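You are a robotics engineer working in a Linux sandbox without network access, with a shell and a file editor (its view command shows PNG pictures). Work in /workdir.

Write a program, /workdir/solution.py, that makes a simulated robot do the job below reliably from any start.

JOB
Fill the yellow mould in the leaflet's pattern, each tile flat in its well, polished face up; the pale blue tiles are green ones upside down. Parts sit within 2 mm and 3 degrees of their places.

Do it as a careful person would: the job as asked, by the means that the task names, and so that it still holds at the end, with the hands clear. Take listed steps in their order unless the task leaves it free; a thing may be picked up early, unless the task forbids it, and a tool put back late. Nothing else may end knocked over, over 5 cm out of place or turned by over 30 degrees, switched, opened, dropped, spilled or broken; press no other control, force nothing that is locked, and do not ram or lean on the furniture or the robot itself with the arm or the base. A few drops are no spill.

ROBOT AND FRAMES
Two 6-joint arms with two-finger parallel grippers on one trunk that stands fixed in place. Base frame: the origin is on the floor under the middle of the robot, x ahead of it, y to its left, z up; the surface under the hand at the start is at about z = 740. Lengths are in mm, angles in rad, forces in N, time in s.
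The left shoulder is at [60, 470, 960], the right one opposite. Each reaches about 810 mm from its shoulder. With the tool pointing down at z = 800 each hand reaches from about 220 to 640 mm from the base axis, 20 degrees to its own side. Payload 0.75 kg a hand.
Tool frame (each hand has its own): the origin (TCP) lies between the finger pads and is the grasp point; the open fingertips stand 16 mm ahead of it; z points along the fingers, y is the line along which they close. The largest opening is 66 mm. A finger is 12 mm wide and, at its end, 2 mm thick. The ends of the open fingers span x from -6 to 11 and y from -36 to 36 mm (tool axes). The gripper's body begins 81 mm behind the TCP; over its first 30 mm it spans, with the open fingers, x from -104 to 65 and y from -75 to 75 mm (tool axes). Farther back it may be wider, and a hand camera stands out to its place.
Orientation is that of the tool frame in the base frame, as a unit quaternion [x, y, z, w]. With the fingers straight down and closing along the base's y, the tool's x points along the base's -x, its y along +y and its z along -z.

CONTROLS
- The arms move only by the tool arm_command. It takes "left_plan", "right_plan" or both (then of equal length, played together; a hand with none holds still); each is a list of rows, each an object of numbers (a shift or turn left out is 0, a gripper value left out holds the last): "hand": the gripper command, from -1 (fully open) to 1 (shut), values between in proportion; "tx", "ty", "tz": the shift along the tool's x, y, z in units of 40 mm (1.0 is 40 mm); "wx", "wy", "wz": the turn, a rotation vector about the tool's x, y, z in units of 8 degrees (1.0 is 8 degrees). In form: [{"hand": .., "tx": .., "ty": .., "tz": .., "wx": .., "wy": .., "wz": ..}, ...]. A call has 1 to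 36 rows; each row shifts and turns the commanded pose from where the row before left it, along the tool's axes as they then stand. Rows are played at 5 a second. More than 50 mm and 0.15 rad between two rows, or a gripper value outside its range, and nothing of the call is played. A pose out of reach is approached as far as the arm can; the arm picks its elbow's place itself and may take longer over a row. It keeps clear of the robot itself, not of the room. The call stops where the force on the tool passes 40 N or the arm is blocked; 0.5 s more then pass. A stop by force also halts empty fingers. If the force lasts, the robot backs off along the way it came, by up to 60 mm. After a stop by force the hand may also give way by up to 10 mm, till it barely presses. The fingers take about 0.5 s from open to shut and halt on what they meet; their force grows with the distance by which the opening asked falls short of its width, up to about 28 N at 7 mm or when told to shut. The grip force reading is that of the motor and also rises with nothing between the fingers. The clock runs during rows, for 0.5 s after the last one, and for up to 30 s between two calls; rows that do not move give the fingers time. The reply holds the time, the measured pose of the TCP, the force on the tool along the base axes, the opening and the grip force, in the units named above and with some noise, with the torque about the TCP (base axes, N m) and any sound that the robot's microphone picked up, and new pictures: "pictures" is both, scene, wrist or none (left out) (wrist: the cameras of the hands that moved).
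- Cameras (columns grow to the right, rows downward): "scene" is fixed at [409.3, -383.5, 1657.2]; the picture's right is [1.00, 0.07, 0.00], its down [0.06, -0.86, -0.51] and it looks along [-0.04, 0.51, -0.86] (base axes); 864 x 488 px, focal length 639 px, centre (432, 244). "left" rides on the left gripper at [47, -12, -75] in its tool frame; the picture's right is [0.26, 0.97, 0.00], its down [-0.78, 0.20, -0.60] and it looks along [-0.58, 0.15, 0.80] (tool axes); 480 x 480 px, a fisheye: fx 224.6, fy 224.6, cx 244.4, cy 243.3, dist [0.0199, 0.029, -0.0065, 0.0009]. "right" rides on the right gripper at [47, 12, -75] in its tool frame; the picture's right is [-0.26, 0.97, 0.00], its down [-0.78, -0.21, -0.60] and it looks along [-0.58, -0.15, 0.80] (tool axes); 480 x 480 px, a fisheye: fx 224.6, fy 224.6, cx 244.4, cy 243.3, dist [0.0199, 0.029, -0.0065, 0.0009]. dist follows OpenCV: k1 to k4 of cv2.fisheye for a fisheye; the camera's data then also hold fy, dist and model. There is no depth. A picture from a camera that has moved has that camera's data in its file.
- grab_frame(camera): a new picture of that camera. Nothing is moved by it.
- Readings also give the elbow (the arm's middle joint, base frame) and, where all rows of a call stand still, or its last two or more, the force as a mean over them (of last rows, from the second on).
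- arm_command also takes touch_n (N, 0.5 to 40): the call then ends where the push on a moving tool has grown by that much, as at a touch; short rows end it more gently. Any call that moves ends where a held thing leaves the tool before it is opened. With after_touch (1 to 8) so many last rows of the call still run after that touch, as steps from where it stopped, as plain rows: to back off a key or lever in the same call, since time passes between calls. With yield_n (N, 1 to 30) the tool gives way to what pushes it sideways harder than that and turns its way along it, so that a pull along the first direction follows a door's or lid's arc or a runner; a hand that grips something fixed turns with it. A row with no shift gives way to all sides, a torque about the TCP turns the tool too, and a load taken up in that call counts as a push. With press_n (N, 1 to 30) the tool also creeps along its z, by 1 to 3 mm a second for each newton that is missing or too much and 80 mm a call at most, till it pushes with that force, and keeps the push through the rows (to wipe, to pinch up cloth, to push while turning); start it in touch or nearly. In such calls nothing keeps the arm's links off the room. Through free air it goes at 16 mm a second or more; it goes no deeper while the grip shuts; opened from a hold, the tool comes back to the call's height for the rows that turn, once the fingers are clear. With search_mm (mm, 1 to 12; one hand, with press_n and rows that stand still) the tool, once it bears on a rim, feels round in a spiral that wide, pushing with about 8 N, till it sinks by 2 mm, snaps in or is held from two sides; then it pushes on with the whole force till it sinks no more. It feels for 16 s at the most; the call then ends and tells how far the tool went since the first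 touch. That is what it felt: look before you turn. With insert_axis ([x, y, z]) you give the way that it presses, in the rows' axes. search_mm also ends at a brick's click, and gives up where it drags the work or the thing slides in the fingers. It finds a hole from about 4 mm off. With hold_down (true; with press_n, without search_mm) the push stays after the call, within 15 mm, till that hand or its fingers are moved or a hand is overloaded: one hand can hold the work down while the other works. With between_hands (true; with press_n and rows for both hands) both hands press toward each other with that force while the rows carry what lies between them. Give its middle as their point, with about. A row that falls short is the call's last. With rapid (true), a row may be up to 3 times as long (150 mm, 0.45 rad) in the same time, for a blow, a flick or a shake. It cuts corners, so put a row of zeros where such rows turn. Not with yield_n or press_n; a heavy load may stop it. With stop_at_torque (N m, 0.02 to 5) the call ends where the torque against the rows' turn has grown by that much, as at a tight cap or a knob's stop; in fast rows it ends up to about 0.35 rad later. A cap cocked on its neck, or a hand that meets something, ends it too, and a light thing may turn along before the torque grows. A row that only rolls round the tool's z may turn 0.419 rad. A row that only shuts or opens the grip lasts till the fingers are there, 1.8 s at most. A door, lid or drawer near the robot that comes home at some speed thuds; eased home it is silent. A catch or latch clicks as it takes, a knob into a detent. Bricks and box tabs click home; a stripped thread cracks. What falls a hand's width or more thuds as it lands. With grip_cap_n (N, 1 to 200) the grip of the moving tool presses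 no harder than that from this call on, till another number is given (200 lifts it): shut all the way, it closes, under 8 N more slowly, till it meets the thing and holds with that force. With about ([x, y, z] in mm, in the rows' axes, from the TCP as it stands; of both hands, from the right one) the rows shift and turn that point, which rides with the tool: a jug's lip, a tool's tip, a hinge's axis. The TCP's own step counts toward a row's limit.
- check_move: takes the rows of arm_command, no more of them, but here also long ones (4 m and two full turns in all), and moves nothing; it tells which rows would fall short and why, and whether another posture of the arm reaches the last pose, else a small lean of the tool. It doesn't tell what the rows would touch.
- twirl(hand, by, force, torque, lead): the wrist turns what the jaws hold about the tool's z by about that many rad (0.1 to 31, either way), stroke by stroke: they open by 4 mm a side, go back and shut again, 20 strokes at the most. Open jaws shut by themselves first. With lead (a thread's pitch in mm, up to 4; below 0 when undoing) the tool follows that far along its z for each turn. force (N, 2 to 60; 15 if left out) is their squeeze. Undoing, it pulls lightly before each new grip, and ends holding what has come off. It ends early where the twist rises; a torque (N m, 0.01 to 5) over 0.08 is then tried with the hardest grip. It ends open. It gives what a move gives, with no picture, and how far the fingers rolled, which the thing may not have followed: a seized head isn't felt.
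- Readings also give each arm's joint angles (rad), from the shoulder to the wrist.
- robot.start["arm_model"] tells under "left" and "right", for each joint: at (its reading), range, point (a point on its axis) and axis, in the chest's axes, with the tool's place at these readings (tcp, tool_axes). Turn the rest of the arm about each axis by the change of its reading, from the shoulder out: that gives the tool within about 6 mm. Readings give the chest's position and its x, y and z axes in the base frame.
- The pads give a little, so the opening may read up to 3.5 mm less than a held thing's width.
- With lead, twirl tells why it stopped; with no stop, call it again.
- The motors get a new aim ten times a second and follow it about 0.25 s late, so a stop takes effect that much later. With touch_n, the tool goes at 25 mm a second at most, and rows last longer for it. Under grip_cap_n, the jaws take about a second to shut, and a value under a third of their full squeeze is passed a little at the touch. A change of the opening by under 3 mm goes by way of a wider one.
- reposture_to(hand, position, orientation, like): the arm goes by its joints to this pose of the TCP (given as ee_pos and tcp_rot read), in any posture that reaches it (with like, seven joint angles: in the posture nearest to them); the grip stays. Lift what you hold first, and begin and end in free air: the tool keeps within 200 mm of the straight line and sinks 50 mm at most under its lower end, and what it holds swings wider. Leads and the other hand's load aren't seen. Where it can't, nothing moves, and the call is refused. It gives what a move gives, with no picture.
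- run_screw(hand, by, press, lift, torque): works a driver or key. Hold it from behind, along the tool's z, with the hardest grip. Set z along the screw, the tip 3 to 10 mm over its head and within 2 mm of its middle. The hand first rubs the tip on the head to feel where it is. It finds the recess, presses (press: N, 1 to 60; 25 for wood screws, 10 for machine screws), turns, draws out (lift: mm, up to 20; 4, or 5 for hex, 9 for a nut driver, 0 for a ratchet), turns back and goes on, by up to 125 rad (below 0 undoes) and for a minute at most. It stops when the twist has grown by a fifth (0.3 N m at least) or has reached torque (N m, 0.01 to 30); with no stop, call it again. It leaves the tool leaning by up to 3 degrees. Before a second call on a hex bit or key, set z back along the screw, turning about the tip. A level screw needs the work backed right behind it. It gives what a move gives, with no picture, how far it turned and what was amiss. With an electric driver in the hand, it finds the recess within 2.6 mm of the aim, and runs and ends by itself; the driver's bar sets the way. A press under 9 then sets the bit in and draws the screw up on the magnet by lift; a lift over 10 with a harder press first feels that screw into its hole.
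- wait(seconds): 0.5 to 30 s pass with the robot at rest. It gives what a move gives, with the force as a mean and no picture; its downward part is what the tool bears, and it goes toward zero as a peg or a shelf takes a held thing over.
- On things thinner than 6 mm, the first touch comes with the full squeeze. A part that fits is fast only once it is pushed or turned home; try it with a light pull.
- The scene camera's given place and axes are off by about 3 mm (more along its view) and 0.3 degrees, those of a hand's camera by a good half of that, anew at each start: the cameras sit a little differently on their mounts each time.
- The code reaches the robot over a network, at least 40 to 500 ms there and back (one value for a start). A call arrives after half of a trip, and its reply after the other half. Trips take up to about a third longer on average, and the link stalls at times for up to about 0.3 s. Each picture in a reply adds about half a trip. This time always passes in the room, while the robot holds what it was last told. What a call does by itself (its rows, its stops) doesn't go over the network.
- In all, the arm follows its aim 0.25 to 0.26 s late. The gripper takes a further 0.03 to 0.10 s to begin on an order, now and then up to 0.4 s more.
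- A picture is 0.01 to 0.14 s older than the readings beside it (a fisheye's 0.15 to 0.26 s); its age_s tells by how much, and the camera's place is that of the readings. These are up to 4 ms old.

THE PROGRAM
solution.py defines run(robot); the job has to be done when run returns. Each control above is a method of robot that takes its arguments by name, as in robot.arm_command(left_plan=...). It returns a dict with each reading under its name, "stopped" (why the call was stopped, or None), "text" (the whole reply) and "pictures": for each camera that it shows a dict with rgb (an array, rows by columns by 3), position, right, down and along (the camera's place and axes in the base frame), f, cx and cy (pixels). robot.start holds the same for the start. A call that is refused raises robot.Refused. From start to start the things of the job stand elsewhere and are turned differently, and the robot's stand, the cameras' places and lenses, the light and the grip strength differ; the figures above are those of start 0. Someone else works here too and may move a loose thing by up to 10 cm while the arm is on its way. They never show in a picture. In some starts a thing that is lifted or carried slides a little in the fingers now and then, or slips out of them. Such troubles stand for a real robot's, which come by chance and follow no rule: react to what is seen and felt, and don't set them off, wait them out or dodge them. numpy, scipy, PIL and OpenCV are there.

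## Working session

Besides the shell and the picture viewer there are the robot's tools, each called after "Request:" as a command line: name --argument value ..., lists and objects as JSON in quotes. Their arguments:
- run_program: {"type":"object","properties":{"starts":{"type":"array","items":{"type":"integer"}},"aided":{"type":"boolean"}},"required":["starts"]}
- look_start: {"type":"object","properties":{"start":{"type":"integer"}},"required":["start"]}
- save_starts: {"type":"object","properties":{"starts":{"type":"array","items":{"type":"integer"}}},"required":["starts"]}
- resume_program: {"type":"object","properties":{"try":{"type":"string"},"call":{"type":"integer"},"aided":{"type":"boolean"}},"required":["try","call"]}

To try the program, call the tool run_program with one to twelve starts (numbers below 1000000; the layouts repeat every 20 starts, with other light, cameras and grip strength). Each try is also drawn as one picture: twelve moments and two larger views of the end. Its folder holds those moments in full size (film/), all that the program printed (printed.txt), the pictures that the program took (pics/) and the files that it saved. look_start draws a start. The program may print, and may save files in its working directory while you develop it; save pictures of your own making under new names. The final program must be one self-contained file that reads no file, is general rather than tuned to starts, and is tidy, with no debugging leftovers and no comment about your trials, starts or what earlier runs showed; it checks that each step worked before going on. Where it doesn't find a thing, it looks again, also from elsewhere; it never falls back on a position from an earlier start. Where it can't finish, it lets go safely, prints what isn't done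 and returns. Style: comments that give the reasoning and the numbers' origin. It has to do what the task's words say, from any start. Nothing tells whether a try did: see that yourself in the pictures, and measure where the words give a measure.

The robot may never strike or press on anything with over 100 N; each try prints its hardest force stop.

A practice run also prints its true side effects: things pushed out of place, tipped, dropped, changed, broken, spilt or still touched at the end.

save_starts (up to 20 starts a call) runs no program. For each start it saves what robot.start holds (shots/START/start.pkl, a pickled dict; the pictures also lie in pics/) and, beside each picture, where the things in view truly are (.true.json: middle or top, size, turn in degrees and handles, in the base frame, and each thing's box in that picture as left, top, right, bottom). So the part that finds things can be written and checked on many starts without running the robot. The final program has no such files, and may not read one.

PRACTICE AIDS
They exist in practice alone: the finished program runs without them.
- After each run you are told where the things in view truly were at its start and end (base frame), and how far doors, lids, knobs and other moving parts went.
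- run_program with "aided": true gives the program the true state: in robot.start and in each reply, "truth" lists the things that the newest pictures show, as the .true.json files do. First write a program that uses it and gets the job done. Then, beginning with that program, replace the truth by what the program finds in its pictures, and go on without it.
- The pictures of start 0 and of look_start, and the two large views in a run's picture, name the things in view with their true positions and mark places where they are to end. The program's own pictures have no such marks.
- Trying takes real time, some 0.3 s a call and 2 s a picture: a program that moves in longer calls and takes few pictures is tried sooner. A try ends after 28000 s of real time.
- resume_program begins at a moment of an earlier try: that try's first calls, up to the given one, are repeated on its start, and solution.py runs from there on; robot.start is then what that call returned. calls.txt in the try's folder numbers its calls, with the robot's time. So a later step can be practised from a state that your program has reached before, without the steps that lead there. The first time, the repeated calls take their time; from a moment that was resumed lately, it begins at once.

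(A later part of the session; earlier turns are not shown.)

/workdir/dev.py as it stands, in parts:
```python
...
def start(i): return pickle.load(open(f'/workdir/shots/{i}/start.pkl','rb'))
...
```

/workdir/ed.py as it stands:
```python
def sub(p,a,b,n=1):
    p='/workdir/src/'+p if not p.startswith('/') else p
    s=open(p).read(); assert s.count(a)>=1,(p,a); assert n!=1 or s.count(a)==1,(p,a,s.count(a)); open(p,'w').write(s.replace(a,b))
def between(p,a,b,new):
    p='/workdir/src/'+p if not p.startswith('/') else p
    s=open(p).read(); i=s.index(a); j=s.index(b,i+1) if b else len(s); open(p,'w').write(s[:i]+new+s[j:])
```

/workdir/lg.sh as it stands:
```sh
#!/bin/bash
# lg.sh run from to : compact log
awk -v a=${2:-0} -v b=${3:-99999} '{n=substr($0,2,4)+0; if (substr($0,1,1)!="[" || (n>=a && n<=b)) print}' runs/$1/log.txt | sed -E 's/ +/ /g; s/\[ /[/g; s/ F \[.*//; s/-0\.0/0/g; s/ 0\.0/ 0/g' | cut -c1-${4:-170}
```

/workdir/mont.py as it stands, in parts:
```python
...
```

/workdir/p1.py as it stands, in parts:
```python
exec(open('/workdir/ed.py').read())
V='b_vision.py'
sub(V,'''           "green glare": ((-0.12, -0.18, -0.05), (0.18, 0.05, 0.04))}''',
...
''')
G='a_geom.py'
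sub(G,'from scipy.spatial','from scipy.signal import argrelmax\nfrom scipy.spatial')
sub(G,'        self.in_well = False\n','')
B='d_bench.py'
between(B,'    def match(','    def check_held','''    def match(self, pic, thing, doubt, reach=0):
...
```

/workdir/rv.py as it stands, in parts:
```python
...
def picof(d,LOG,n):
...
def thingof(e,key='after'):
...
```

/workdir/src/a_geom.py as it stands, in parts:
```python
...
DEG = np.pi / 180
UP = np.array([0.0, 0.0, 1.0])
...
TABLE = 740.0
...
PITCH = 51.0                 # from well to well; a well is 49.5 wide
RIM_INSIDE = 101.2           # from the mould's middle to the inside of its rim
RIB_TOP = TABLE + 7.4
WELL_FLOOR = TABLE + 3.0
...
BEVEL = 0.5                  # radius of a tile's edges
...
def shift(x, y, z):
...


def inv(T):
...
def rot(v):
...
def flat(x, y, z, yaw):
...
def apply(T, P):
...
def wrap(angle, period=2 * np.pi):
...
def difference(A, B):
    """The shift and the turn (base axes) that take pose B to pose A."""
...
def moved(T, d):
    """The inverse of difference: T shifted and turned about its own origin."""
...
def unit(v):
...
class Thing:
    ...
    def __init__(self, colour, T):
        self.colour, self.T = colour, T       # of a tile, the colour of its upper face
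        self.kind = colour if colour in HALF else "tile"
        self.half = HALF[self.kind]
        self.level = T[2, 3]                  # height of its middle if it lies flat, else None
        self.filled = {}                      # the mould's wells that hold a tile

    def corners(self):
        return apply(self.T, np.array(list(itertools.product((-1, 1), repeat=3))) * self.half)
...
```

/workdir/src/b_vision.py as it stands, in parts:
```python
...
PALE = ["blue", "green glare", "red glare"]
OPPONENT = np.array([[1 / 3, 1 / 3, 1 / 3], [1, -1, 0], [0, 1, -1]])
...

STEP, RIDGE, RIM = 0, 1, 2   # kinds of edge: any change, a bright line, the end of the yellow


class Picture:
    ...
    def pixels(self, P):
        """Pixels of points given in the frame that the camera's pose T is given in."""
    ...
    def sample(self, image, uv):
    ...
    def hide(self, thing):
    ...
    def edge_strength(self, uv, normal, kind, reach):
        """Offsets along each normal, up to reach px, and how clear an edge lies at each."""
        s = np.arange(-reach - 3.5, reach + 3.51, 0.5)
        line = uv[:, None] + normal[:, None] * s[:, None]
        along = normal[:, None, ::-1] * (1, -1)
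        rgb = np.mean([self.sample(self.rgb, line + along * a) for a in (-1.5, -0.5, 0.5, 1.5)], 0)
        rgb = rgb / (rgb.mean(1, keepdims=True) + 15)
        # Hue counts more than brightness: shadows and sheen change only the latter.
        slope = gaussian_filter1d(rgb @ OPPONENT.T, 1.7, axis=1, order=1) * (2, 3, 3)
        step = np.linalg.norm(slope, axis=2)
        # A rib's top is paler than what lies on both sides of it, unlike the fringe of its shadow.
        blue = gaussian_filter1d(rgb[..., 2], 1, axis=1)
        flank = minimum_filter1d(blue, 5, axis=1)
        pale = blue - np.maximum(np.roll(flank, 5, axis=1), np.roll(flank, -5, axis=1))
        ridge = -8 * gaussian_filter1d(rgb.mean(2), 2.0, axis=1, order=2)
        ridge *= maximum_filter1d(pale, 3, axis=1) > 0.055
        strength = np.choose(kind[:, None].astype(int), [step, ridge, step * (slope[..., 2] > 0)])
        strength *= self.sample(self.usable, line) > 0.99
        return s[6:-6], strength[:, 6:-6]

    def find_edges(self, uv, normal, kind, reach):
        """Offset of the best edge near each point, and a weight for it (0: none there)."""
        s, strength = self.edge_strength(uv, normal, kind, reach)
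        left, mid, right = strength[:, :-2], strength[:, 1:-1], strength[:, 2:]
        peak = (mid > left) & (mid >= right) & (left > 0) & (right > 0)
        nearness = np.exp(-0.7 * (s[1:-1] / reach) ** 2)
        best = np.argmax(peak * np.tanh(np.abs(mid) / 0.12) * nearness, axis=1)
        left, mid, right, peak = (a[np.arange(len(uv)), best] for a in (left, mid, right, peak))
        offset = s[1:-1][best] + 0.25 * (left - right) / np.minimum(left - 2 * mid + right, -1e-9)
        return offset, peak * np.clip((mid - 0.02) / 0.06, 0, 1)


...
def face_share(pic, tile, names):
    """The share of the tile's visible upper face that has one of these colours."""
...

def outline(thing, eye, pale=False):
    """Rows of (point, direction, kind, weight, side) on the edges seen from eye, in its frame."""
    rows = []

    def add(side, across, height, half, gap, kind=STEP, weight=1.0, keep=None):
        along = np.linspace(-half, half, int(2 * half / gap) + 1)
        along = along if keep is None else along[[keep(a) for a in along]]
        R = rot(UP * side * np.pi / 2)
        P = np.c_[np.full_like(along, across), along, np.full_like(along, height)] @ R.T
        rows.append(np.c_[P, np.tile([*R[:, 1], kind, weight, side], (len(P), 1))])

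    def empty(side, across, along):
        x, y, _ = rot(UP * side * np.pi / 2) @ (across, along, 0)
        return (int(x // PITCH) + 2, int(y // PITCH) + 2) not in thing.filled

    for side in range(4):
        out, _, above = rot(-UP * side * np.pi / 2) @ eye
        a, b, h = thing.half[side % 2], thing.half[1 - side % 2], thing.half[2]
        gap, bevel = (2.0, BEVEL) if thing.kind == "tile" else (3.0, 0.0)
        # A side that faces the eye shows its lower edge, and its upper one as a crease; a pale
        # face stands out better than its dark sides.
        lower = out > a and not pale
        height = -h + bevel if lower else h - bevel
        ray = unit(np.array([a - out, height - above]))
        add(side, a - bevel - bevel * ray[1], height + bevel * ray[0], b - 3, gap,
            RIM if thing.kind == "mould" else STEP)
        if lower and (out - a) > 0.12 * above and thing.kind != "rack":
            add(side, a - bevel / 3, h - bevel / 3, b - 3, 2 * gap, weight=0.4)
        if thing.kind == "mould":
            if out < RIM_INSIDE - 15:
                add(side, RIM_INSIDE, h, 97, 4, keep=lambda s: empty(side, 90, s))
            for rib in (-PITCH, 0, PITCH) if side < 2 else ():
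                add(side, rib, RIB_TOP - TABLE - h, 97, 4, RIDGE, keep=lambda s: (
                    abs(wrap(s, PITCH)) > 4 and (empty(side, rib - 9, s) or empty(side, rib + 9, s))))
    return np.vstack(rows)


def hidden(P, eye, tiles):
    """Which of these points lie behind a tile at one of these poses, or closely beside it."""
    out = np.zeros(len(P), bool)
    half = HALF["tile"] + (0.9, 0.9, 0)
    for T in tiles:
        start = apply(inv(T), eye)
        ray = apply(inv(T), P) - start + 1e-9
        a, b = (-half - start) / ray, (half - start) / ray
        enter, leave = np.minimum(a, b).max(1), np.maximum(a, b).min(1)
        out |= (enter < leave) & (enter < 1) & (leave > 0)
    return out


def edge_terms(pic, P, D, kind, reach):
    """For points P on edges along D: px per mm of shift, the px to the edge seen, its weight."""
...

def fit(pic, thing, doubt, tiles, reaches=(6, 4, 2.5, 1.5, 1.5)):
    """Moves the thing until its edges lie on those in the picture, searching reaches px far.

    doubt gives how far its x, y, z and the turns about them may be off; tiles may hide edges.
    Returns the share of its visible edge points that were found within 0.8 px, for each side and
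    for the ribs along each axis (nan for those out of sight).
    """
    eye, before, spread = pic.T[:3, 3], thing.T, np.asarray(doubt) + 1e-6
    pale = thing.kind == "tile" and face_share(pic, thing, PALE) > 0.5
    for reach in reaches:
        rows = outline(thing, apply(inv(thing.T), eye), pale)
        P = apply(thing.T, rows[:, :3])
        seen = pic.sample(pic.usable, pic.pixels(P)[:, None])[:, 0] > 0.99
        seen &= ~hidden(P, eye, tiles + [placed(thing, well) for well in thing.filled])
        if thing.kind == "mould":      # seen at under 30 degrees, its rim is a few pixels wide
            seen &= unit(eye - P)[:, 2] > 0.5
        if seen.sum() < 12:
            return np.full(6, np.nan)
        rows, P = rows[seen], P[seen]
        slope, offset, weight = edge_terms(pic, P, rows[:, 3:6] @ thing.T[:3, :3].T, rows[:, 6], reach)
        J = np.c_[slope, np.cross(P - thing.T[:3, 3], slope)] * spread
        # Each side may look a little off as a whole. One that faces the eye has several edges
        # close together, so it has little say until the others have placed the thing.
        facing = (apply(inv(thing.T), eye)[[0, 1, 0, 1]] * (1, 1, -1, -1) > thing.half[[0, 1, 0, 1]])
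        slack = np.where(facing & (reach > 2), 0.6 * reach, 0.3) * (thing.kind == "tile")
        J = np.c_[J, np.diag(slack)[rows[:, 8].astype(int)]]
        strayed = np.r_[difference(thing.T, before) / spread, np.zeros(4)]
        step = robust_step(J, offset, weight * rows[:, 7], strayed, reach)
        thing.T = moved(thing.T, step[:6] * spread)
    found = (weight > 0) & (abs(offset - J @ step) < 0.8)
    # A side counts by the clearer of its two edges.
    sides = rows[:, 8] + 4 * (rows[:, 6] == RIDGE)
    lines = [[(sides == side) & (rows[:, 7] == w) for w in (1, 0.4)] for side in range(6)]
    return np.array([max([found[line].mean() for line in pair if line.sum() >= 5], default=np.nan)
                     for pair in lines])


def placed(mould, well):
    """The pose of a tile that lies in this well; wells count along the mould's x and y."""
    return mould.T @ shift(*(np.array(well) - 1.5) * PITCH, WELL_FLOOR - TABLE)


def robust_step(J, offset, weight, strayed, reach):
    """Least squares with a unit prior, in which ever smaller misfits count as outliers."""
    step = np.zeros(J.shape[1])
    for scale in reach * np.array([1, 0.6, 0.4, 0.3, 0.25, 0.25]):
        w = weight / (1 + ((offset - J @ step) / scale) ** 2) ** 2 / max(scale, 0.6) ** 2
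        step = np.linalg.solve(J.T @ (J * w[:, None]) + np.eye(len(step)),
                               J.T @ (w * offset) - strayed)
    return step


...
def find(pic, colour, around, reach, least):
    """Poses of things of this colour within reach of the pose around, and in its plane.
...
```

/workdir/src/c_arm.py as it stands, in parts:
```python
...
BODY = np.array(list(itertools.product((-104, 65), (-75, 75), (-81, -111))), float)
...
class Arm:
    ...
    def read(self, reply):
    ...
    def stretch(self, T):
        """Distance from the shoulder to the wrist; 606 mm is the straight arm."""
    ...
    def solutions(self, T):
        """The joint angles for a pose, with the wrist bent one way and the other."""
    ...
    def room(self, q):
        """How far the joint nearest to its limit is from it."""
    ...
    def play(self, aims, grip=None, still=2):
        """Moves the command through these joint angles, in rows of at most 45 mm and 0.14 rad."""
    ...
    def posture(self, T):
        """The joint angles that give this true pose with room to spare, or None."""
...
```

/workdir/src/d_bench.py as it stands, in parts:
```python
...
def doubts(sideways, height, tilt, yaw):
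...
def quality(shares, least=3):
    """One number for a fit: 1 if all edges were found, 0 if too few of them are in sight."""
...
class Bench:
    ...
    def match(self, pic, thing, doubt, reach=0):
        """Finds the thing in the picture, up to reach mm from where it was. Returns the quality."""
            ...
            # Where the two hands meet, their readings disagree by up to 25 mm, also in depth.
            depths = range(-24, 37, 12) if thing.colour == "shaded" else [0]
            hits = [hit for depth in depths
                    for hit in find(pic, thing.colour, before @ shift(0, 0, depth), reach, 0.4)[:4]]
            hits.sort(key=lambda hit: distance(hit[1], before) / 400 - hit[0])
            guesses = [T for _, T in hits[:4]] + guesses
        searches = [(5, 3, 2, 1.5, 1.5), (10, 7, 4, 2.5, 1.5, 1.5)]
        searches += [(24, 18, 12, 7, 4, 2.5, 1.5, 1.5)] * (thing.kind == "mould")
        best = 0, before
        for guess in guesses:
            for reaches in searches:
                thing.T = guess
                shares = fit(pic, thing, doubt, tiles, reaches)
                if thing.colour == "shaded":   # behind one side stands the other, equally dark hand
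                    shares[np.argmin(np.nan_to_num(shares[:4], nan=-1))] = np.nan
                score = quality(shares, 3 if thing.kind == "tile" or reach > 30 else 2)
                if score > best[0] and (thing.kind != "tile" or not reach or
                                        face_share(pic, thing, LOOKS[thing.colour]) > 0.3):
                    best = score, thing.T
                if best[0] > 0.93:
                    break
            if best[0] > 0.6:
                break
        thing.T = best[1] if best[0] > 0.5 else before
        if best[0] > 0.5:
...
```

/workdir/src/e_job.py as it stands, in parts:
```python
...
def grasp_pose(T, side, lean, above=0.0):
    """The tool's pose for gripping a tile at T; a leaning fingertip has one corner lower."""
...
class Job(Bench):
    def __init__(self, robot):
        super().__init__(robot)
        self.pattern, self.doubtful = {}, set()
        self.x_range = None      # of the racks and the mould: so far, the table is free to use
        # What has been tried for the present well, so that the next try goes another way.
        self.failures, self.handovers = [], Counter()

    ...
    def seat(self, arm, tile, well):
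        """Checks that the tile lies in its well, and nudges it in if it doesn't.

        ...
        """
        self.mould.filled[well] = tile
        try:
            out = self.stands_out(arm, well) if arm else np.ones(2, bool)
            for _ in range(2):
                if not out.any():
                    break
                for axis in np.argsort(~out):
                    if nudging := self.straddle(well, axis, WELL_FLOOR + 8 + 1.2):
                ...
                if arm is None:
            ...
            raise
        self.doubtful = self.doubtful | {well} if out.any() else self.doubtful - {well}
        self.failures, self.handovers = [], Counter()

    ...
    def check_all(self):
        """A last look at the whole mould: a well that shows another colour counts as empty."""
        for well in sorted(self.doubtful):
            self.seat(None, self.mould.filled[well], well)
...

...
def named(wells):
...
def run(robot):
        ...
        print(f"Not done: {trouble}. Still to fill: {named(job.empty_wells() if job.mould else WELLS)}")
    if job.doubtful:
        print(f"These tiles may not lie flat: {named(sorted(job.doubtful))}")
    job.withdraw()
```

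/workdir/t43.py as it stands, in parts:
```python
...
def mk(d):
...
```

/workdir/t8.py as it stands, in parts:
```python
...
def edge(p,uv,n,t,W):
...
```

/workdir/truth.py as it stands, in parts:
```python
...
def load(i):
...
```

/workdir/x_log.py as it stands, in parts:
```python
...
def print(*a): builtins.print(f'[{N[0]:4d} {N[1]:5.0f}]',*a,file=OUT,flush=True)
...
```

View /workdir/v/a.png

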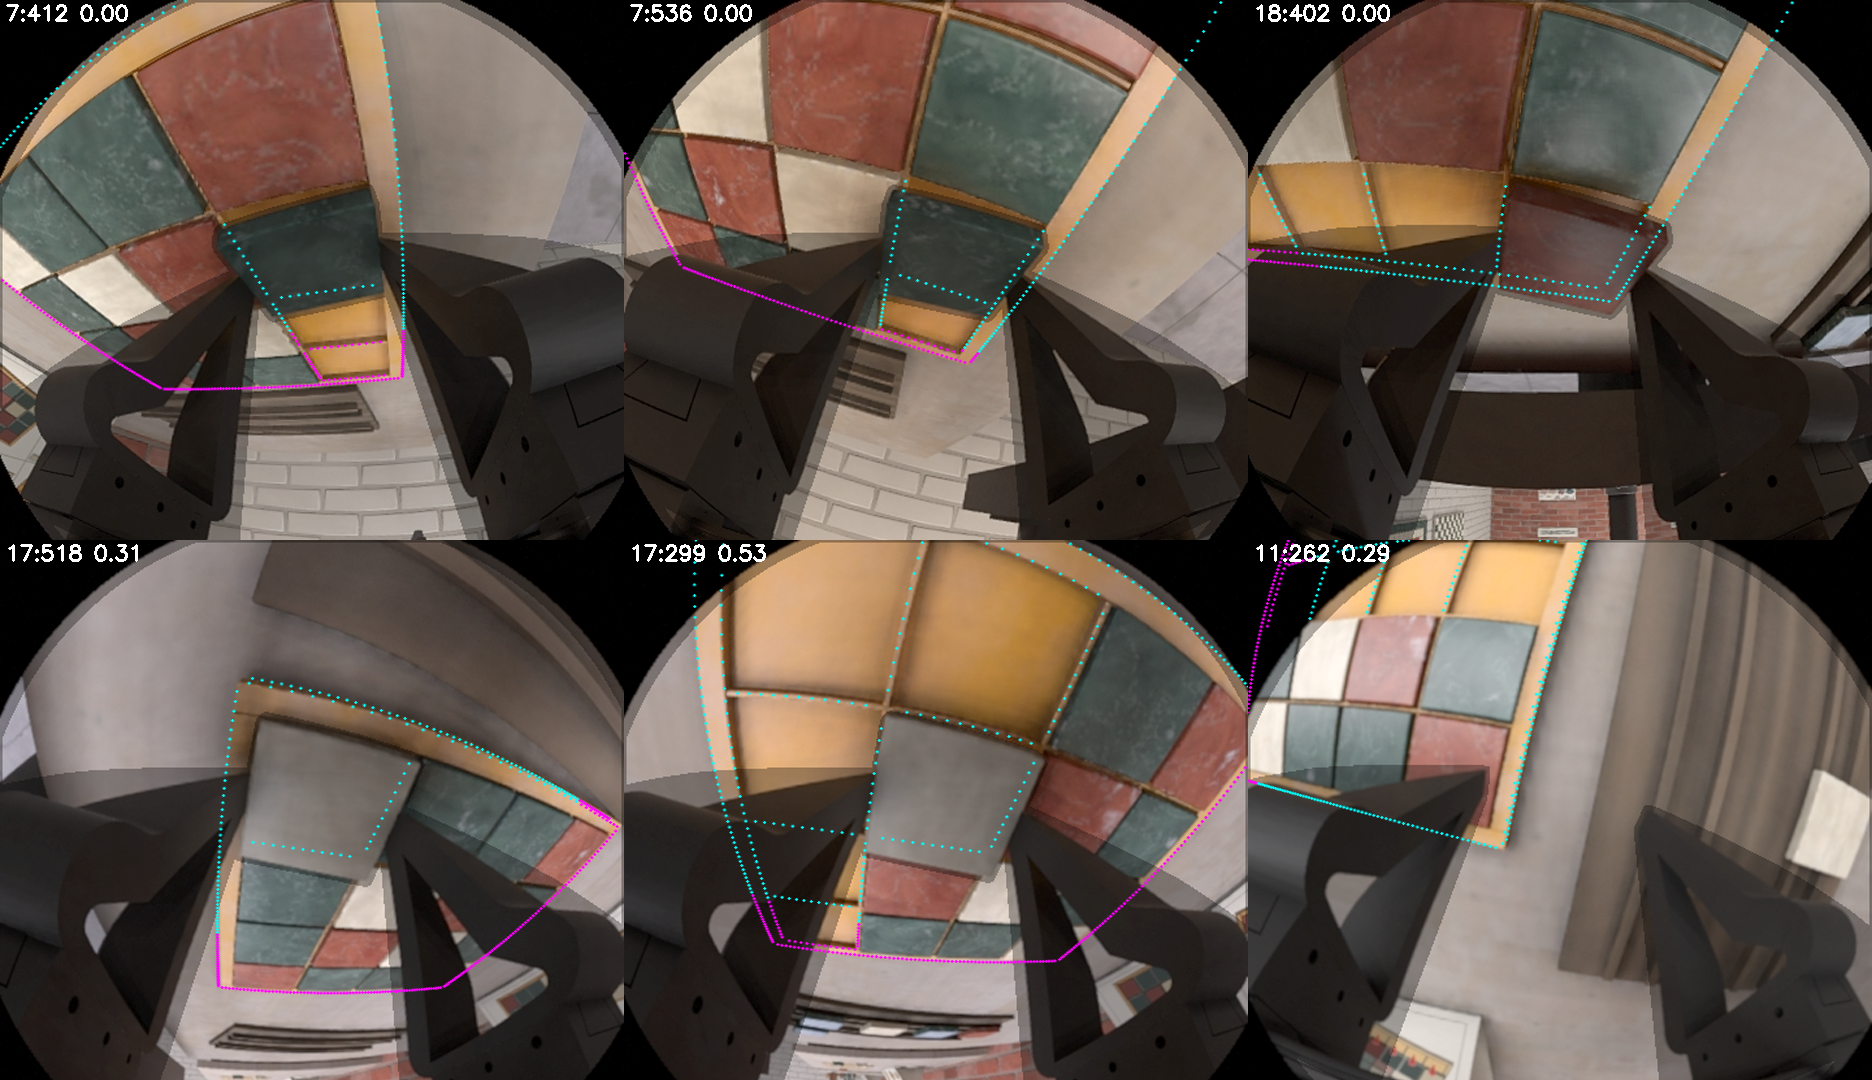

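```bash
cd /workdir && cat t52.py; cp -r src src_016; python3 - <<'E'
exec(open('/workdir/rv.py').read())
out=[]
for d in sorted(glob.glob('/workdir/runs/016*')):
    L=pickle.load(open(d+'/log.pkl','rb')); seen=set()
    for n in sorted({e['n'] for e in L if e['k']=='match' and e['colour']=='mould'}):
        es=[e for e in L if e['k']=='match' and e['n']==n]
        h=[e for e in es if e['held']]; e=[e for e in es if e['colour']=='mould'][0]
        key=(len(e['filled']),e['reach'],bool(h),e['score']>0.5,round(e['cam'][2,3]/15))
        if key in seen and e['score']>0.72: continue
        seen.add(key)
        p=picof(d,L,n); p.T=e['cam']
        if h: p.hide(thingof(h[-1]))
        out.append((d.split('start')[-1],e,dict(rgb=p.rgb.astype(np.uint8),T=p.T,table=p.table,usable=p.usable.astype(np.uint8),focal=p.focal,centre=p.centre,dist=p.dist)))
pickle.dump(out,open('moulds16.pkl','wb')); print(len(out),sum(e['score']<=0.5 for _,e,_ in out))
E
```

```text
__name__='x'
exec(open('/workdir/t50.py').read())
class B(Bench):
    def __init__(s): s.loose=[]
b=B(); rng=np.random.default_rng(0); part=int(sys.argv[1]); res=[]
for r,e,d in M[part::6]:
    p=mk(d)
    if p.T[2,3]>900: continue
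    spot=p.T[:3,3]+p.T[:3,2]*0; spot=apply(p.T,(0,-10,0)); ray=p.T[:3,:3]@unit(np.array([0,-0.12,1])); spot=p.T[:3,3]+ray*(747-p.T[2,3])/ray[2]
    base=e['after'] if e['score']>0.5 else e['before']; out=[]
    for k in range(5):
        dd=np.r_[rng.normal(0,[2.5,2.5,1.0]),rng.normal(0,[.3,.3,.6])*DEG]*(k>0)
        T=shift(*spot)@moved(np.eye(4),dd)@shift(*-spot)@base
        t=thingof(e); t.T=T; s=b.match(p,t,doubts(2,1.5,.4,1.5),0)
        out.append((s,apply(inv(t.T),spot)))
    ref=max(out,key=lambda o:o[0])[1]
    res+=[(r,e['n'],s,np.abs(q-ref)[:2].max(),abs(q-ref)[2]) for s,q in out]
a=np.array([x[2:] for x in res]); ok=a[:,0]>0.5
print(len(a),'fail',(~ok).sum(),'xy err',np.percentile(a[ok,1],[50,90,97,99]).round(2),'>1.2:',(a[ok,1]>1.2).sum(),'z',np.percentile(a[ok,2],[50,90,97]).round(2),'score',np.percentile(a[:,0],[5,25,50]).round(2))
print(sorted({f'{x[0]}:{x[1]}' for x in res if x[2]<=0.5}),sorted({f'{x[0]}:{x[1]}({x[2]:.2f})' for x in res if x[2]>0.5 and x[3]>1.2}))
516 27
```

```bash
cd /workdir && python3 - <<'E'
exec(open('/workdir/ed.py').read())
f='b_vision.py'
sub(f,"""STEP, RIDGE, RIM = 0, 1, 2   # kinds of edge: any change, a bright line, the end of the yellow
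""","""# Kinds of edge: any change, a bright line, the end of the yellow, the end of a face's own colour.
STEP, RIDGE, RIM, SEAM = range(4)
""")
sub(f,"""        s = np.arange(-reach - 3.5, reach + 3.51, 0.5)""","""        s = np.arange(-reach.max() - 3.5, reach.max() + 3.51, 0.5)""")
sub(f,"""        strength = np.choose(kind[:, None].astype(int), [step, ridge, step * (slope[..., 2] > 0)])
""","""        # The normals point inward, so a line ends on the face whose edge it is to find.
        unlike = (rgb - rgb[:, -4:].mean(1, keepdims=True)) @ OPPONENT.T * (2, 3, 3)
        seam = np.maximum(-(slope * unit(unlike)).sum(2), 0)
        strength = np.choose(kind[:, None].astype(int), [step, ridge, step * (slope[..., 2] > 0), seam])
""")
sub(f,"""        s, strength = self.edge_strength(uv, normal, kind, reach)
""","""        reach = reach + 2.0 * (kind[:, None] == SEAM)      # a seated tile has some play
        s, strength = self.edge_strength(uv, normal, kind, reach)
""")
sub(f,"""        peak = (mid > left) & (mid >= right) & (left > 0) & (right > 0)
""","""        peak = (mid > left) & (mid >= right) & (left > 0) & (right > 0) & (abs(s[1:-1]) < reach + 0.2)
""")
between(f,"def outline(thing","def hidden(",'''def outline(thing, eye, pale=False):
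    """Rows of (point, direction, kind, weight, side, line) on the edges seen from eye.

    All is in the thing's frame. Sides 4 and 5 are the mould's ribs, 6 and 7 its seated tiles.
    """
    rows = []

    def add(side, across, height, half, gap, kind=STEP, weight=1.0, keep=None, middle=0):
        along = np.linspace(-half, half, int(2 * half / gap) + 1)
        along = along if keep is None else along[[keep(a) for a in along]]
        R = rot(UP * side * np.pi / 2)
        P = np.c_[np.full_like(along, across), along, np.full_like(along, height)] @ R.T + middle
        group = {RIDGE: 4 + side, SEAM: 6 + side % 2}.get(kind, side)
        line = len(rows) if kind == SEAM else side
        rows.append(np.c_[P, np.tile([*R[:, 1], kind, weight, group, line], (len(P), 1))])

    def empty(side, across, along):
        x, y, _ = rot(UP * side * np.pi / 2) @ (across, along, 0)
        return (int(x // PITCH) + 2, int(y // PITCH) + 2) not in thing.filled

    def rib_shows(side, rib, along):
        beside = [empty(side, rib + off, along) for off in (-9, 9)]
        return abs(wrap(along, PITCH)) > 4 and any(beside)

    for side in range(4):
        out, _, above = rot(-UP * side * np.pi / 2) @ eye
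        a, b, h = thing.half[side % 2], thing.half[1 - side % 2], thing.half[2]
        gap, bevel = (2.0, BEVEL) if thing.kind == "tile" else (3.0, 0.0)
        # A side that faces the eye shows its lower edge, and its upper one as a crease; a pale
        # face stands out better than its dark sides.
        lower = out > a and not pale
        height = -h + bevel if lower else h - bevel
        ray = unit(np.array([a - out, height - above]))
        add(side, a - bevel - bevel * ray[1], height + bevel * ray[0], b - 3, gap,
            RIM if thing.kind == "mould" else STEP)
        if lower and (out - a) > 0.12 * above and thing.kind != "rack":
            add(side, a - bevel / 3, h - bevel / 3, b - 3, 2 * gap, weight=0.4)
        if thing.kind == "mould":
            if out < RIM_INSIDE - 15:
                add(side, RIM_INSIDE, h, 97, 4, keep=lambda s: empty(side, 90, s))
            for rib in (-PITCH, 0, PITCH) if side < 2 else ():
                add(side, rib, RIB_TOP - TABLE - h, 97, 4, RIDGE, keep=lambda s: rib_shows(side, rib, s))
            for well in set(thing.filled) - thing.doubtful:
                middle = well_middle(well)
                if out - rot(-UP * side * np.pi / 2)[0] @ middle < 20:
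                    add(side, 24 - BEVEL / 3, 4 - BEVEL / 3, 18, 6, SEAM, middle=middle)
    return np.vstack(rows)


''')
between(f,"def fit(pic","def robust_step",'''def fit(pic, thing, doubt, tiles, reaches=(6, 4, 2.5, 1.5, 1.5)):
    """Moves the thing until its edges lie on those in the picture, searching reaches px far.

    doubt gives how far its x, y, z and the turns about them may be off; tiles may hide edges.
    Returns, for each side of the outline, the share of its visible points that were found
    within 0.8 px (nan for sides out of sight).
    """
    eye, before, spread = pic.T[:3, 3], thing.T, np.asarray(doubt) + 1e-6
    pale = thing.kind == "tile" and face_share(pic, thing, PALE) > 0.5
    for reach in reaches:
        local_eye = apply(inv(thing.T), eye)
        rows = outline(thing, local_eye, pale)
        P, seam = apply(thing.T, rows[:, :3]), rows[:, 6] == SEAM
        seen = pic.sample(pic.usable, pic.pixels(P)[:, None])[:, 0] > 0.99
        seen &= ~hidden(P, eye, tiles)
        seen &= seam | ~hidden(P, eye, [placed(thing, well) for well in thing.filled])
        if thing.kind == "mould":      # seen at under 30 degrees, its rim is a few pixels wide
            seen &= unit(eye - P)[:, 2] > 0.5
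        if seen.sum() < 12:
            return np.full(8, np.nan)
        P, seam, D = P[seen], seam[seen], rows[seen, 3:6] @ thing.T[:3, :3].T
        kind, worth, side, line = rows[seen, 6:].T
        slope, offset, weight = edge_terms(pic, P, D, kind, reach)
        # Each edge of a tile may be a little off as a whole: that of a seated one by its play.
        # A side that faces the eye has several edges close together, so it has little say until
        # the others have placed the tile.
        slack = 0.5 * seam * (slope * np.cross(D, UP)).sum(1)
        if thing.kind == "tile":
            facing = local_eye[[0, 1, 0, 1]] * (1, 1, -1, -1) > 24
            slack = np.where(facing & (reach > 2), 0.6 * reach, 0.3)[side.astype(int)]
        J = np.c_[np.c_[slope, np.cross(P - thing.T[:3, 3], slope)] * spread,
                  slack[:, None] * (line[:, None] == np.unique(line))]
        strayed = np.r_[difference(thing.T, before) / spread, np.zeros(J.shape[1] - 6)]
        step = robust_step(J, offset, weight * worth, strayed, reach)
        thing.T = moved(thing.T, step[:6] * spread)
    found = (weight > 0) & (abs(offset - J @ step) < 0.8)
    # A side counts by the clearer of its two edges.
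    edges = [[(side == k) & (worth == w) for w in (1, 0.4)] for k in range(8)]
    return np.array([max([found[edge].mean() for edge in pair if edge.sum() >= 5], default=np.nan)
                     for pair in edges])


def well_middle(well):
    """Where a tile in this well lies in the mould's frame; wells count along its x and y."""
    return np.r_[(np.array(well) - 1.5) * PITCH, WELL_FLOOR - TABLE]


def placed(mould, well):
    return mould.T @ shift(*well_middle(well))


''')
sub('a_geom.py',"""        self.filled = {}                      # the mould's wells that hold a tile
""","""        self.filled = {}                      # the mould's wells that hold a tile
        self.doubtful = set()                 # those of them in which it may not lie flat
""")
f='e_job.py'
sub(f,"self.pattern, self.doubtful = {}, set()","self.pattern = {}")
sub(f,"""        self.mould.filled[well] = tile
        try:""","""        self.mould.filled[well] = tile
        self.mould.doubtful.add(well)
        try:""")
sub(f,"""        self.doubtful = self.doubtful | {well} if out.any() else self.doubtful - {well}
""","""        if not out.any():
            self.mould.doubtful.remove(well)
""")
sub(f,"sorted(self.doubtful)","sorted(self.mould.doubtful)")
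sub(f,"""    if job.doubtful:
        print(f"These tiles may not lie flat: {named(sorted(job.doubtful))}")""","""    if job.mould and job.mould.doubtful:
        print(f"These tiles may not lie flat: {named(sorted(job.mould.doubtful))}")""")
E
cat > t59.py <<'E'
__name__='x'
exec(open('/workdir/t43.py').read().split('D=[')[0])
M=pickle.load(open('moulds16.pkl','rb'))
if len(sys.argv)>3: exec(sys.argv[3])
class B(Bench):
    def __init__(s): s.loose=[]
b=B(); rng=np.random.default_rng(0); part=int(sys.argv[1]); res=[]
M=[m for m in M if m[1]['cam'][2,3]<880 and len(m[1]['filled'])>3]
for r,e,d in M[part::int(sys.argv[2])]:
    p=mk(d)
    ray=p.T[:3,:3]@unit(np.array([0,-0.12,1])); spot=p.T[:3,3]+ray*(747-p.T[2,3])/ray[2]
    base=e['after'] if e['score']>0.5 else e['before']; out=[]
    for k in range(4):
        dd=np.r_[rng.normal(0,[2,2,1.0]),rng.normal(0,[.3,.3,.6])*DEG]*(k>0)
        T=shift(*spot)@moved(np.eye(4),dd)@shift(*-spot)@base
        t=thingof(e); t.T=T; s=b.match(p,t,doubts(2,1.5,.4,1.5),0)
        out.append((s,apply(inv(t.T),spot)))
    ref=max(out,key=lambda o:o[0])[1]; old=apply(inv(base),spot)
    res+=[(r,e['n'],s,np.abs(q-ref)[:2].max(),abs(q-ref)[2],*(ref-old),e['score']) for s,q in out]
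a=np.array([x[2:] for x in res]); ok=a[:,0]>0.5
print(len(a),'fail',(~ok).sum(),'xy err',np.percentile(a[ok,1],[50,90,97,99]).round(2).tolist(),'>1.2:',(a[ok,1]>1.2).sum(),'z',np.percentile(a[ok,2],[50,90,97]).round(2).tolist(),'score',np.percentile(a[:,0],[5,25,50]).round(2).tolist())
g=a[:,6]>0.8; print('vs old',a[g,3:6].mean(0).round(2).tolist(),a[g,3:6].std(0).round(2).tolist())
print(sorted({f'{x[0]}:{x[1]}' for x in res if x[2]<=0.5}),sorted({f'{x[0]}:{x[1]}({x[2]:.2f})' for x in res if x[2]>0.5 and x[3]>1.2}))
E
export OMP_NUM_THREADS=1; time (python3 t59.py 0 3 > o1.txt 2>&1 & python3 t59.py 1 3 > o2.txt 2>&1; wait); cat o1.txt o2.txt
```

```text
352 fail 0 xy err [0.01, 0.09, 0.23, 0.68] >1.2: 3 z [0.02, 0.17, 0.39] score [0.7, 0.8, 0.88]
vs old [0.03, 0.01, 0.02] [0.19, 0.07, 0.15]
[] ['17:479(0.71)', '17:479(0.76)', '17:479(0.83)']
352 fail 4 xy err [0.01, 0.08, 0.29, 0.68] >1.2: 2 z [0.01, 0.13, 0.35] score [0.65, 0.81, 0.91]
vs old [0.0, 0.0, 0.02] [0.03, 0.05, 0.09]
['11:279'] ['17:531(0.61)', '17:531(0.66)']
real	6m52.991s
user	13m9.753s
sys	0m1.688s
```

```bash
cd /workdir && python3 - <<'E'
exec(open('/workdir/ed.py').read())
f='b_vision.py'
between(f,"def outline(thing","def hidden(",'''def outline(thing, eye, pale=False):
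    """Rows of (point, direction, kind, weight, side, line) on the edges seen from eye.

    All is in the thing's frame. Sides 4 and 5 are the mould's ribs, 6 and 7 its seated tiles.
    """
    rows = []
    empty = np.array([[(i, j) not in thing.filled for j in range(4)] for i in range(4)])

    def add(across, along, height, kind=STEP, weight=1.0, middle=0):
        P = np.c_[np.full_like(along, across), along, np.full_like(along, height)] @ R.T + middle
        group = {RIDGE: 4 + side, SEAM: 6 + side % 2}.get(kind, side)
        line = len(rows) if kind == SEAM else side
        rows.append(np.c_[P, np.tile([*R[:, 1], kind, weight, group, line], (len(P), 1))])

    def spaced(half, gap):
        return np.linspace(-half, half, int(2 * half / gap) + 1)

    def in_empty_well(across, along):
        cells = (np.c_[np.full_like(along, across), along] @ R[:2, :2].T // PITCH + 2).astype(int)
        return empty[cells[:, 0], cells[:, 1]]

    for side in range(4):
        R = rot(UP * side * np.pi / 2)
        out, _, above = eye @ R
        a, b, h = thing.half[side % 2], thing.half[1 - side % 2], thing.half[2]
        gap, bevel = (2.0, BEVEL) if thing.kind == "tile" else (3.0, 0.0)
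        # A side that faces the eye shows its lower edge, and its upper one as a crease; a pale
        # face stands out better than its dark sides.
        lower = out > a and not pale
        height = -h + bevel if lower else h - bevel
        ray = unit(np.array([a - out, height - above]))
        add(a - bevel - bevel * ray[1], spaced(b - 3, gap), height + bevel * ray[0],
            RIM if thing.kind == "mould" else STEP)
        if lower and (out - a) > 0.12 * above and thing.kind != "rack":
            add(a - bevel / 3, spaced(b - 3, 2 * gap), h - bevel / 3, weight=0.4)
        if thing.kind == "mould":
            along = spaced(97, 4)
            if out < RIM_INSIDE - 15:
                add(RIM_INSIDE, along[in_empty_well(90, along)], h)
            along = along[abs(wrap(along, PITCH)) > 4]      # not where the ribs cross
            for rib in (-PITCH, 0, PITCH) if side < 2 else ():
                shows = in_empty_well(rib - 9, along) | in_empty_well(rib + 9, along)
                add(rib, along[shows], RIB_TOP - TABLE - h, RIDGE)
            for middle in map(well_middle, set(thing.filled) - thing.doubtful):
                if out - middle @ R[:, 0] < 20:
                    add(24 - BEVEL / 3, spaced(18, 6), 4 - BEVEL / 3, SEAM, middle=middle)
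    return np.vstack(rows)


''')
E
export OMP_NUM_THREADS=1; python3 -m cProfile -s tottime t59.py 0 40 | head -24 | cut -c1-150; python3 t58.py 016 17:479 17:531 11:279
```

```text
28 fail 0 xy err [0.02, 0.06, 0.07, 0.08] >1.2: 0 z [0.01, 0.14, 0.23] score [0.81, 0.86, 0.91]
vs old [0.03, 0.04, 0.05] [0.07, 0.07, 0.08]
[] []
         3806894 function calls (3783665 primitive calls) in 14.256 seconds

   Ordered by: internal time

   ncalls  tottime  percall  cumtime  percall filename:lineno(function)
    58566    1.449    0.000    1.991    0.000 _index_tricks_impl.py:344(__getitem__)
    21940    1.138    0.000    1.138    0.000 {method 'reduce' of 'numpy.ufunc' objects}
      438    0.990    0.002    3.460    0.008 b_vision.py:108(edge_strength)
        1    0.983    0.983    0.983    0.983 {built-in method _pickle.load}
     2628    0.597    0.000    0.597    0.000 {remap}
    14915    0.476    0.000    2.262    0.000 b_vision.py:185(add)
      438    0.310    0.001    4.404    0.010 b_vision.py:177(outline)
    12546    0.289    0.000    0.424    0.000 function_base.py:26(linspace)
     1314    0.283    0.000    0.283    0.000 {built-in method scipy.ndimage._nd_image.correlate1d}
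      876    0.280    0.000    1.009    0.001 b_vision.py:226(hidden)
   282010    0.248    0.000    0.248    0.000 {built-in method numpy.array}
    14915    0.212    0.000    0.418    0.000 _shape_base_impl.py:1211(tile)
    11619    0.204    0.000    0.212    0.000 a_geom.py:62(apply)
     6754    0.191    0.000    0.491    0.000 b_vision.py:194(in_empty_well)
      438    0.190    0.000    0.365    0.001 b_vision.py:299(robust_step)
     2220    0.183    0.000    0.183    0.000 {Rodrigues}
17:479 [ nan  nan 0.94 1.   1.   1.   0.83 0.97]
17:531 [ nan 0.59 0.5   nan  nan  nan 1.   0.89]
11:279 [0.95 0.97 1.    nan 0.25 0.17 0.98 0.8 ]
```

View /workdir/v/a.png

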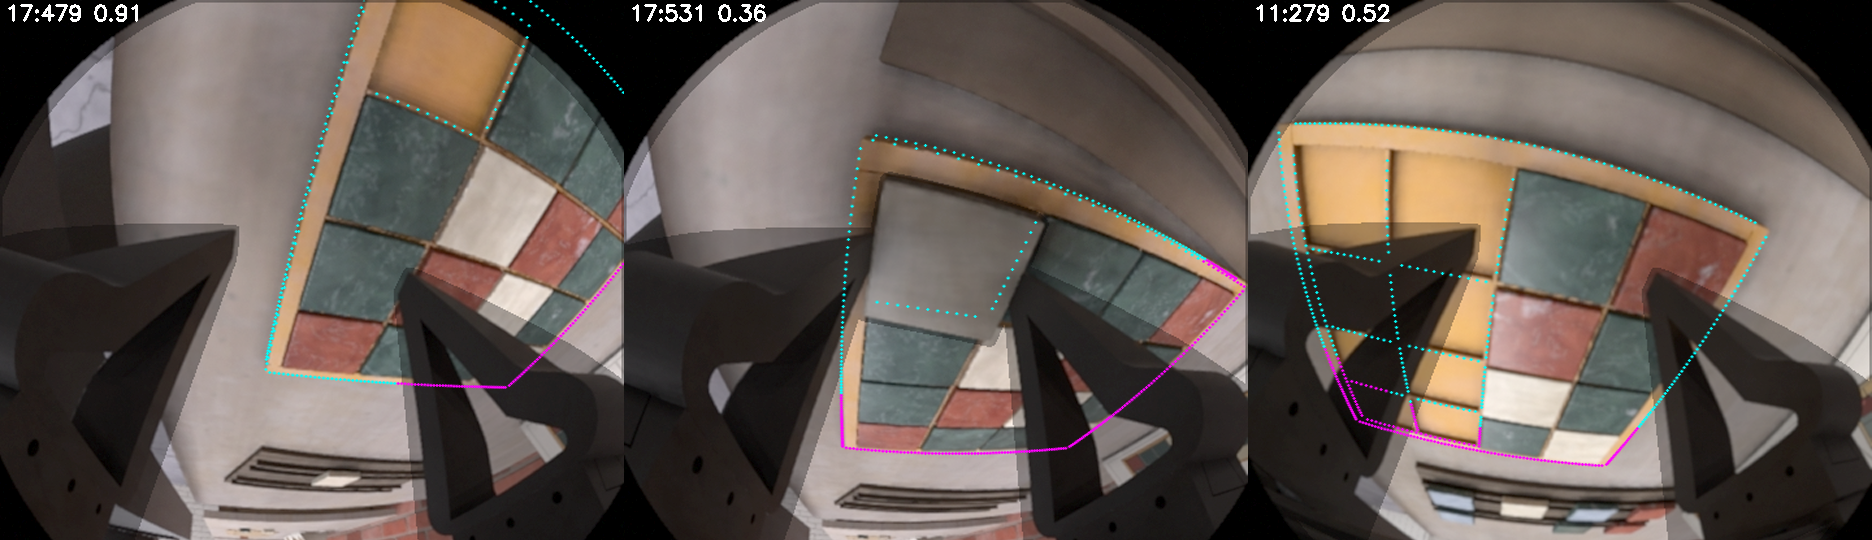

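```bash
cd /workdir && python3 - <<'E'
exec(open('/workdir/ed.py').read())
sub('d_bench.py',"""                score = quality(shares, 3 if thing.kind == "tile" or reach > 30 else 2)
""","""                score = quality(shares, least)
                if thing.kind == "mould":      # a blurred picture doesn't show the ribs' tops
                    shares[4:6] = np.nan
                    score = max(score, quality(shares, least) - 0.2)
""")
sub('d_bench.py',"""        best = 0, before
""","""        best, least = (0, before), 3 if thing.kind == "tile" or reach > 30 else 2
""")
E
cat > t60.py <<'E'
exec(open('/workdir/dev.py').read())
class R: pass
r=R(); r.start=start(0); j=Job(r); a=j.right
T=flat(576,-43,760,-4*DEG)
for lean in (-40,-35,-30,-25,-20,20,25,30,35,40):
    o=''
    for side in range(4):
        G=grasp_pose(T,side,lean*DEG); q=wrap(a.solutions(G)[0])
        if a.stretch(G)<620: o+=f" | s{side} st{a.stretch(G):.0f} body{apply(G,BODY)[:,2].min():.0f} q{(q/DEG).round().astype(int)} room{a.room(q):.2f} {a.posture(G) is not None}"
    print(lean,o)
print(a.limits/DEG)
E
python3 t60.py
```

```text
-40  | s0 st579 body796 q[ 49  65  45 -41  51  74] room0.09 False | s1 st585 body796 q[ 30  67  42  41  54 -76] room0.06 False
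-35  | s0 st588 body805 q[ 48  67  39 -33  55  66] room0.05 False | s1 st593 body805 q[ 31  69  35  33  59 -68] room0.02 False
-30  | s0 st598 body814 q[ 47  71  30 -26  62  59] room-0.01 False | s1 st602 body814 q[ 32  73  24  26  66 -61] room-0.06 False
-25  | s0 st609 body823 q[ 45  76  17 -20  71  53] room-0.11 False | s1 st612 body823 q[ 34  76  17  21  72 -56] room-0.11 False
-20 
20  | s2 st616 body815 q[  45   76   17  -15   74 -129] room-0.10 False | s3 st619 body815 q[ 34  76  17  16  75 126] room-0.10 False
25  | s2 st605 body804 q[  46   76   18  -20   71 -126] room-0.10 False | s3 st608 body804 q[ 33  76  17  21  72 123] room-0.11 False
30  | s2 st594 body792 q[  47   69   34  -27   60 -119] room0.02 False | s3 st599 body792 q[ 32  71  29  27  64 117] room-0.02 False
35  | s2 st585 body779 q[  48   66   41  -34   54 -112] room0.07 False | s3 st590 body779 q[ 31  68  38  34  58 110] room0.03 False
40  | s2 st577 body767 q[  49   65   47  -42   50 -104] room0.09 False | s3 st582 body767 q[ 29  66  43  42  54 103] room0.06 False
[[-175.  175.]
 [-104.   70.]
 [   2.  178.]
 [-175.  175.]
 [-105.  126.]
 [-175.  175.]]
```

```bash
cd /workdir && python3 sm.py 016_start2/ 240 730 | sed -E 's/ H[0-9]+:[^ ]*//g; s/STOPPED stopped in row . \([a-z]* hand\): //; s/trouble: stopped[^#]*//' | cut -c1-200; ./lg.sh 016_start17 675 690 200 | grep -v step; ./lg.sh 016_start2 726 738 300 | grep -v step
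```

```text
 #240 straddle M[1,1],0.10
253 373s (2, 3) green green RELAY right 0: g4.7 #260 set_down
266 395s (2, 3) green blue right 0: g5.5 #273 hand_over !278 shaded 40 0.82 [3.7 4.7 7.8] g5.2 . <-2.3,-3.1,3.8|0.3> <0.6,0.2,-2.3|-0.4> M[0,0],1.11
304 458s (1, 0) green green right 0: g4.9 . <-2.7,-3.6,2.0|-0.0> <0.1,0.6,-2.2|0.2> M[0,0],11.1
329 493s (1, 1) red red right -10: !331 red 30 1.00 [-9.5 -4.4 1.3] g5.0 . <-3.2,-1.0,2.7|-0.4> <-0.1,-0.1,-5.0|-0.1> M[0,0],11.1
351 524s (1, 2) cream cream left 0: g5.4 . <-2.9,-2.0,4.8|0.1> <0.0,-0.1,-2.7|-0.2> M[0,0],11.1
370 557s (1, 3) green blue right 0: g5.7 #377 hand_over g4.9 . <-2.8,-1.9,4.1|0.4> <-0.1,-0.0,-3.0|0.3> !406 mould 10 0.62 [-1.3 2.5 -0.2] M[0,0],1.11
406 618s (0, 0) red red right 0: !409 red 30 1.00 [-8.4 -4.4 -0.6] g3.6 . <-2.3,-2.8,2.5|-0.2> <0.1,0.6,-2.1|-0.3> M[0,0],1.11
438 663s (0, 1) green blue right 0: !442 blue 0 0.69 [0.1 0.2 0.4] g5.0 #444 hand_over !449 shaded 40 0.82 [2.6 7.5 6.0] g4.6 !461 mould 30 0.65 [8.4 -3.9 0.3] . <-3.9,-2.6,3.8|0.2> <0.2,0.6,-2.8|-0.1
476 726s (0, 2) green blue left 0: g4.1 . <-2.5,-2.1,3.6|0.4> <0.0,-0.3,-2.3|0.6> M[0,0],11.1
497 755s (0, 3) cream cream RELAY right 0: g4.7 #507 set_down
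513 782s (0, 3) cream cream RELAY right 0: g3.9 #521 set_down
527 800s (0, 3) cream cream RELAY right 0: g3.0 #534 set_down
540 822s (0, 3) cream cream RELAY right 0: g4.3 #549 set_down
555 842s (0, 3) cream cream RELAY right 0: g4.7 #563 set_down
569 866s (0, 3) cream cream RELAY right 0: g3.4 #579 set_down
585 886s (0, 3) cream cream RELAY right 0: !587 cream 30 0.66 [-5.4 0.7 -0.2] g4.9 #591 set_down
597 907s (0, 3) cream cream RELAY right 0: g4.4 #604 set_down
610 925s (0, 3) cream cream RELAY right 0: g5.3 #621 set_down
627 951s (0, 3) cream cream RELAY right 0: g4.6 #636 set_down
643 971s (0, 3) cream cream RELAY right 0: g4.3 #650 set_down
656 993s (0, 3) cream cream RELAY right 0: g5.6 #662 set_down
668 1010s (0, 3) cream cream RELAY right 0: g5.1 #674 set_down
680 1031s (0, 3) cream cream RELAY right 0: g5.7 #686 set_down
692 1047s (0, 3) cream cream RELAY right 0: g4.6 #700 set_down #701 the held thing left the tool; t #701 restart [12.1 81.4 35.4 -2.9 -137.2 -674.2] #701 #701 recover #704 survey loose 2
713 1088s (0, 3) cream cream RELAY right 0: !716 cream 30 0.69 [-3.7 2.6 -0.2] g5.7 #720 set_down #726 trouble: the tile doesn't get to its well #726 recover #729 survey
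[675 1181] match mould 0 0.39 [0.0 0 0] [0.0 0 0]
[675 1181] match mould 110 00 [0.0 0 0] [0.0 0 0]
[675 1181] trouble: the mould isn't seen
[675 1181] recover
[678 1192] STOPPED stopped in row 16 (left hand): the held thing left the tool; the commanded pose is now the measured one
[678 1192] restart [14.6 -130.2 780.9 -26.4 -829.6 1586.9]
[678 1192] set_down
[683 1200] let_go
[685 1202] survey
[687 1205] match mould 60 0.97 [2.2 0.9 -0.1] [-0.1 0 0.2]
[687 1205] scan []
[689 1209] match rack 60 0.92 [-0.3 -0.4 -0.2] [-0.1 0.2 -0.1]
[689 1209] scan [('c', 1.47, 347, 131)]
[726 1112] trouble: the tile doesn't get to its well
[726 1112] recover
[729 1116] survey
[732 1122] match mould 60 0.97 [-0.2 0.6 -0.4] [-0.4 0 0]
[732 1122] scan [('r', 1.97, 391, 90)]
[735 1130] match rack 60 1.00 [2.2 -1.6 -0.1] [0 -0.1 0.1]
[735 1130] scan [('c', 2.0, 292, -187)]
[738 1138] match rack 60 0.98 [0.6 -0.2 0] [0.0 0 -0.2]
[738 1138] scan []
[738 1138] loose 2 [('c', 292, -187, 760.0), ('r', 391, 90, None)]
[738 1138] trouble: the tile doesn't get to its well
[738 1138] recover
```

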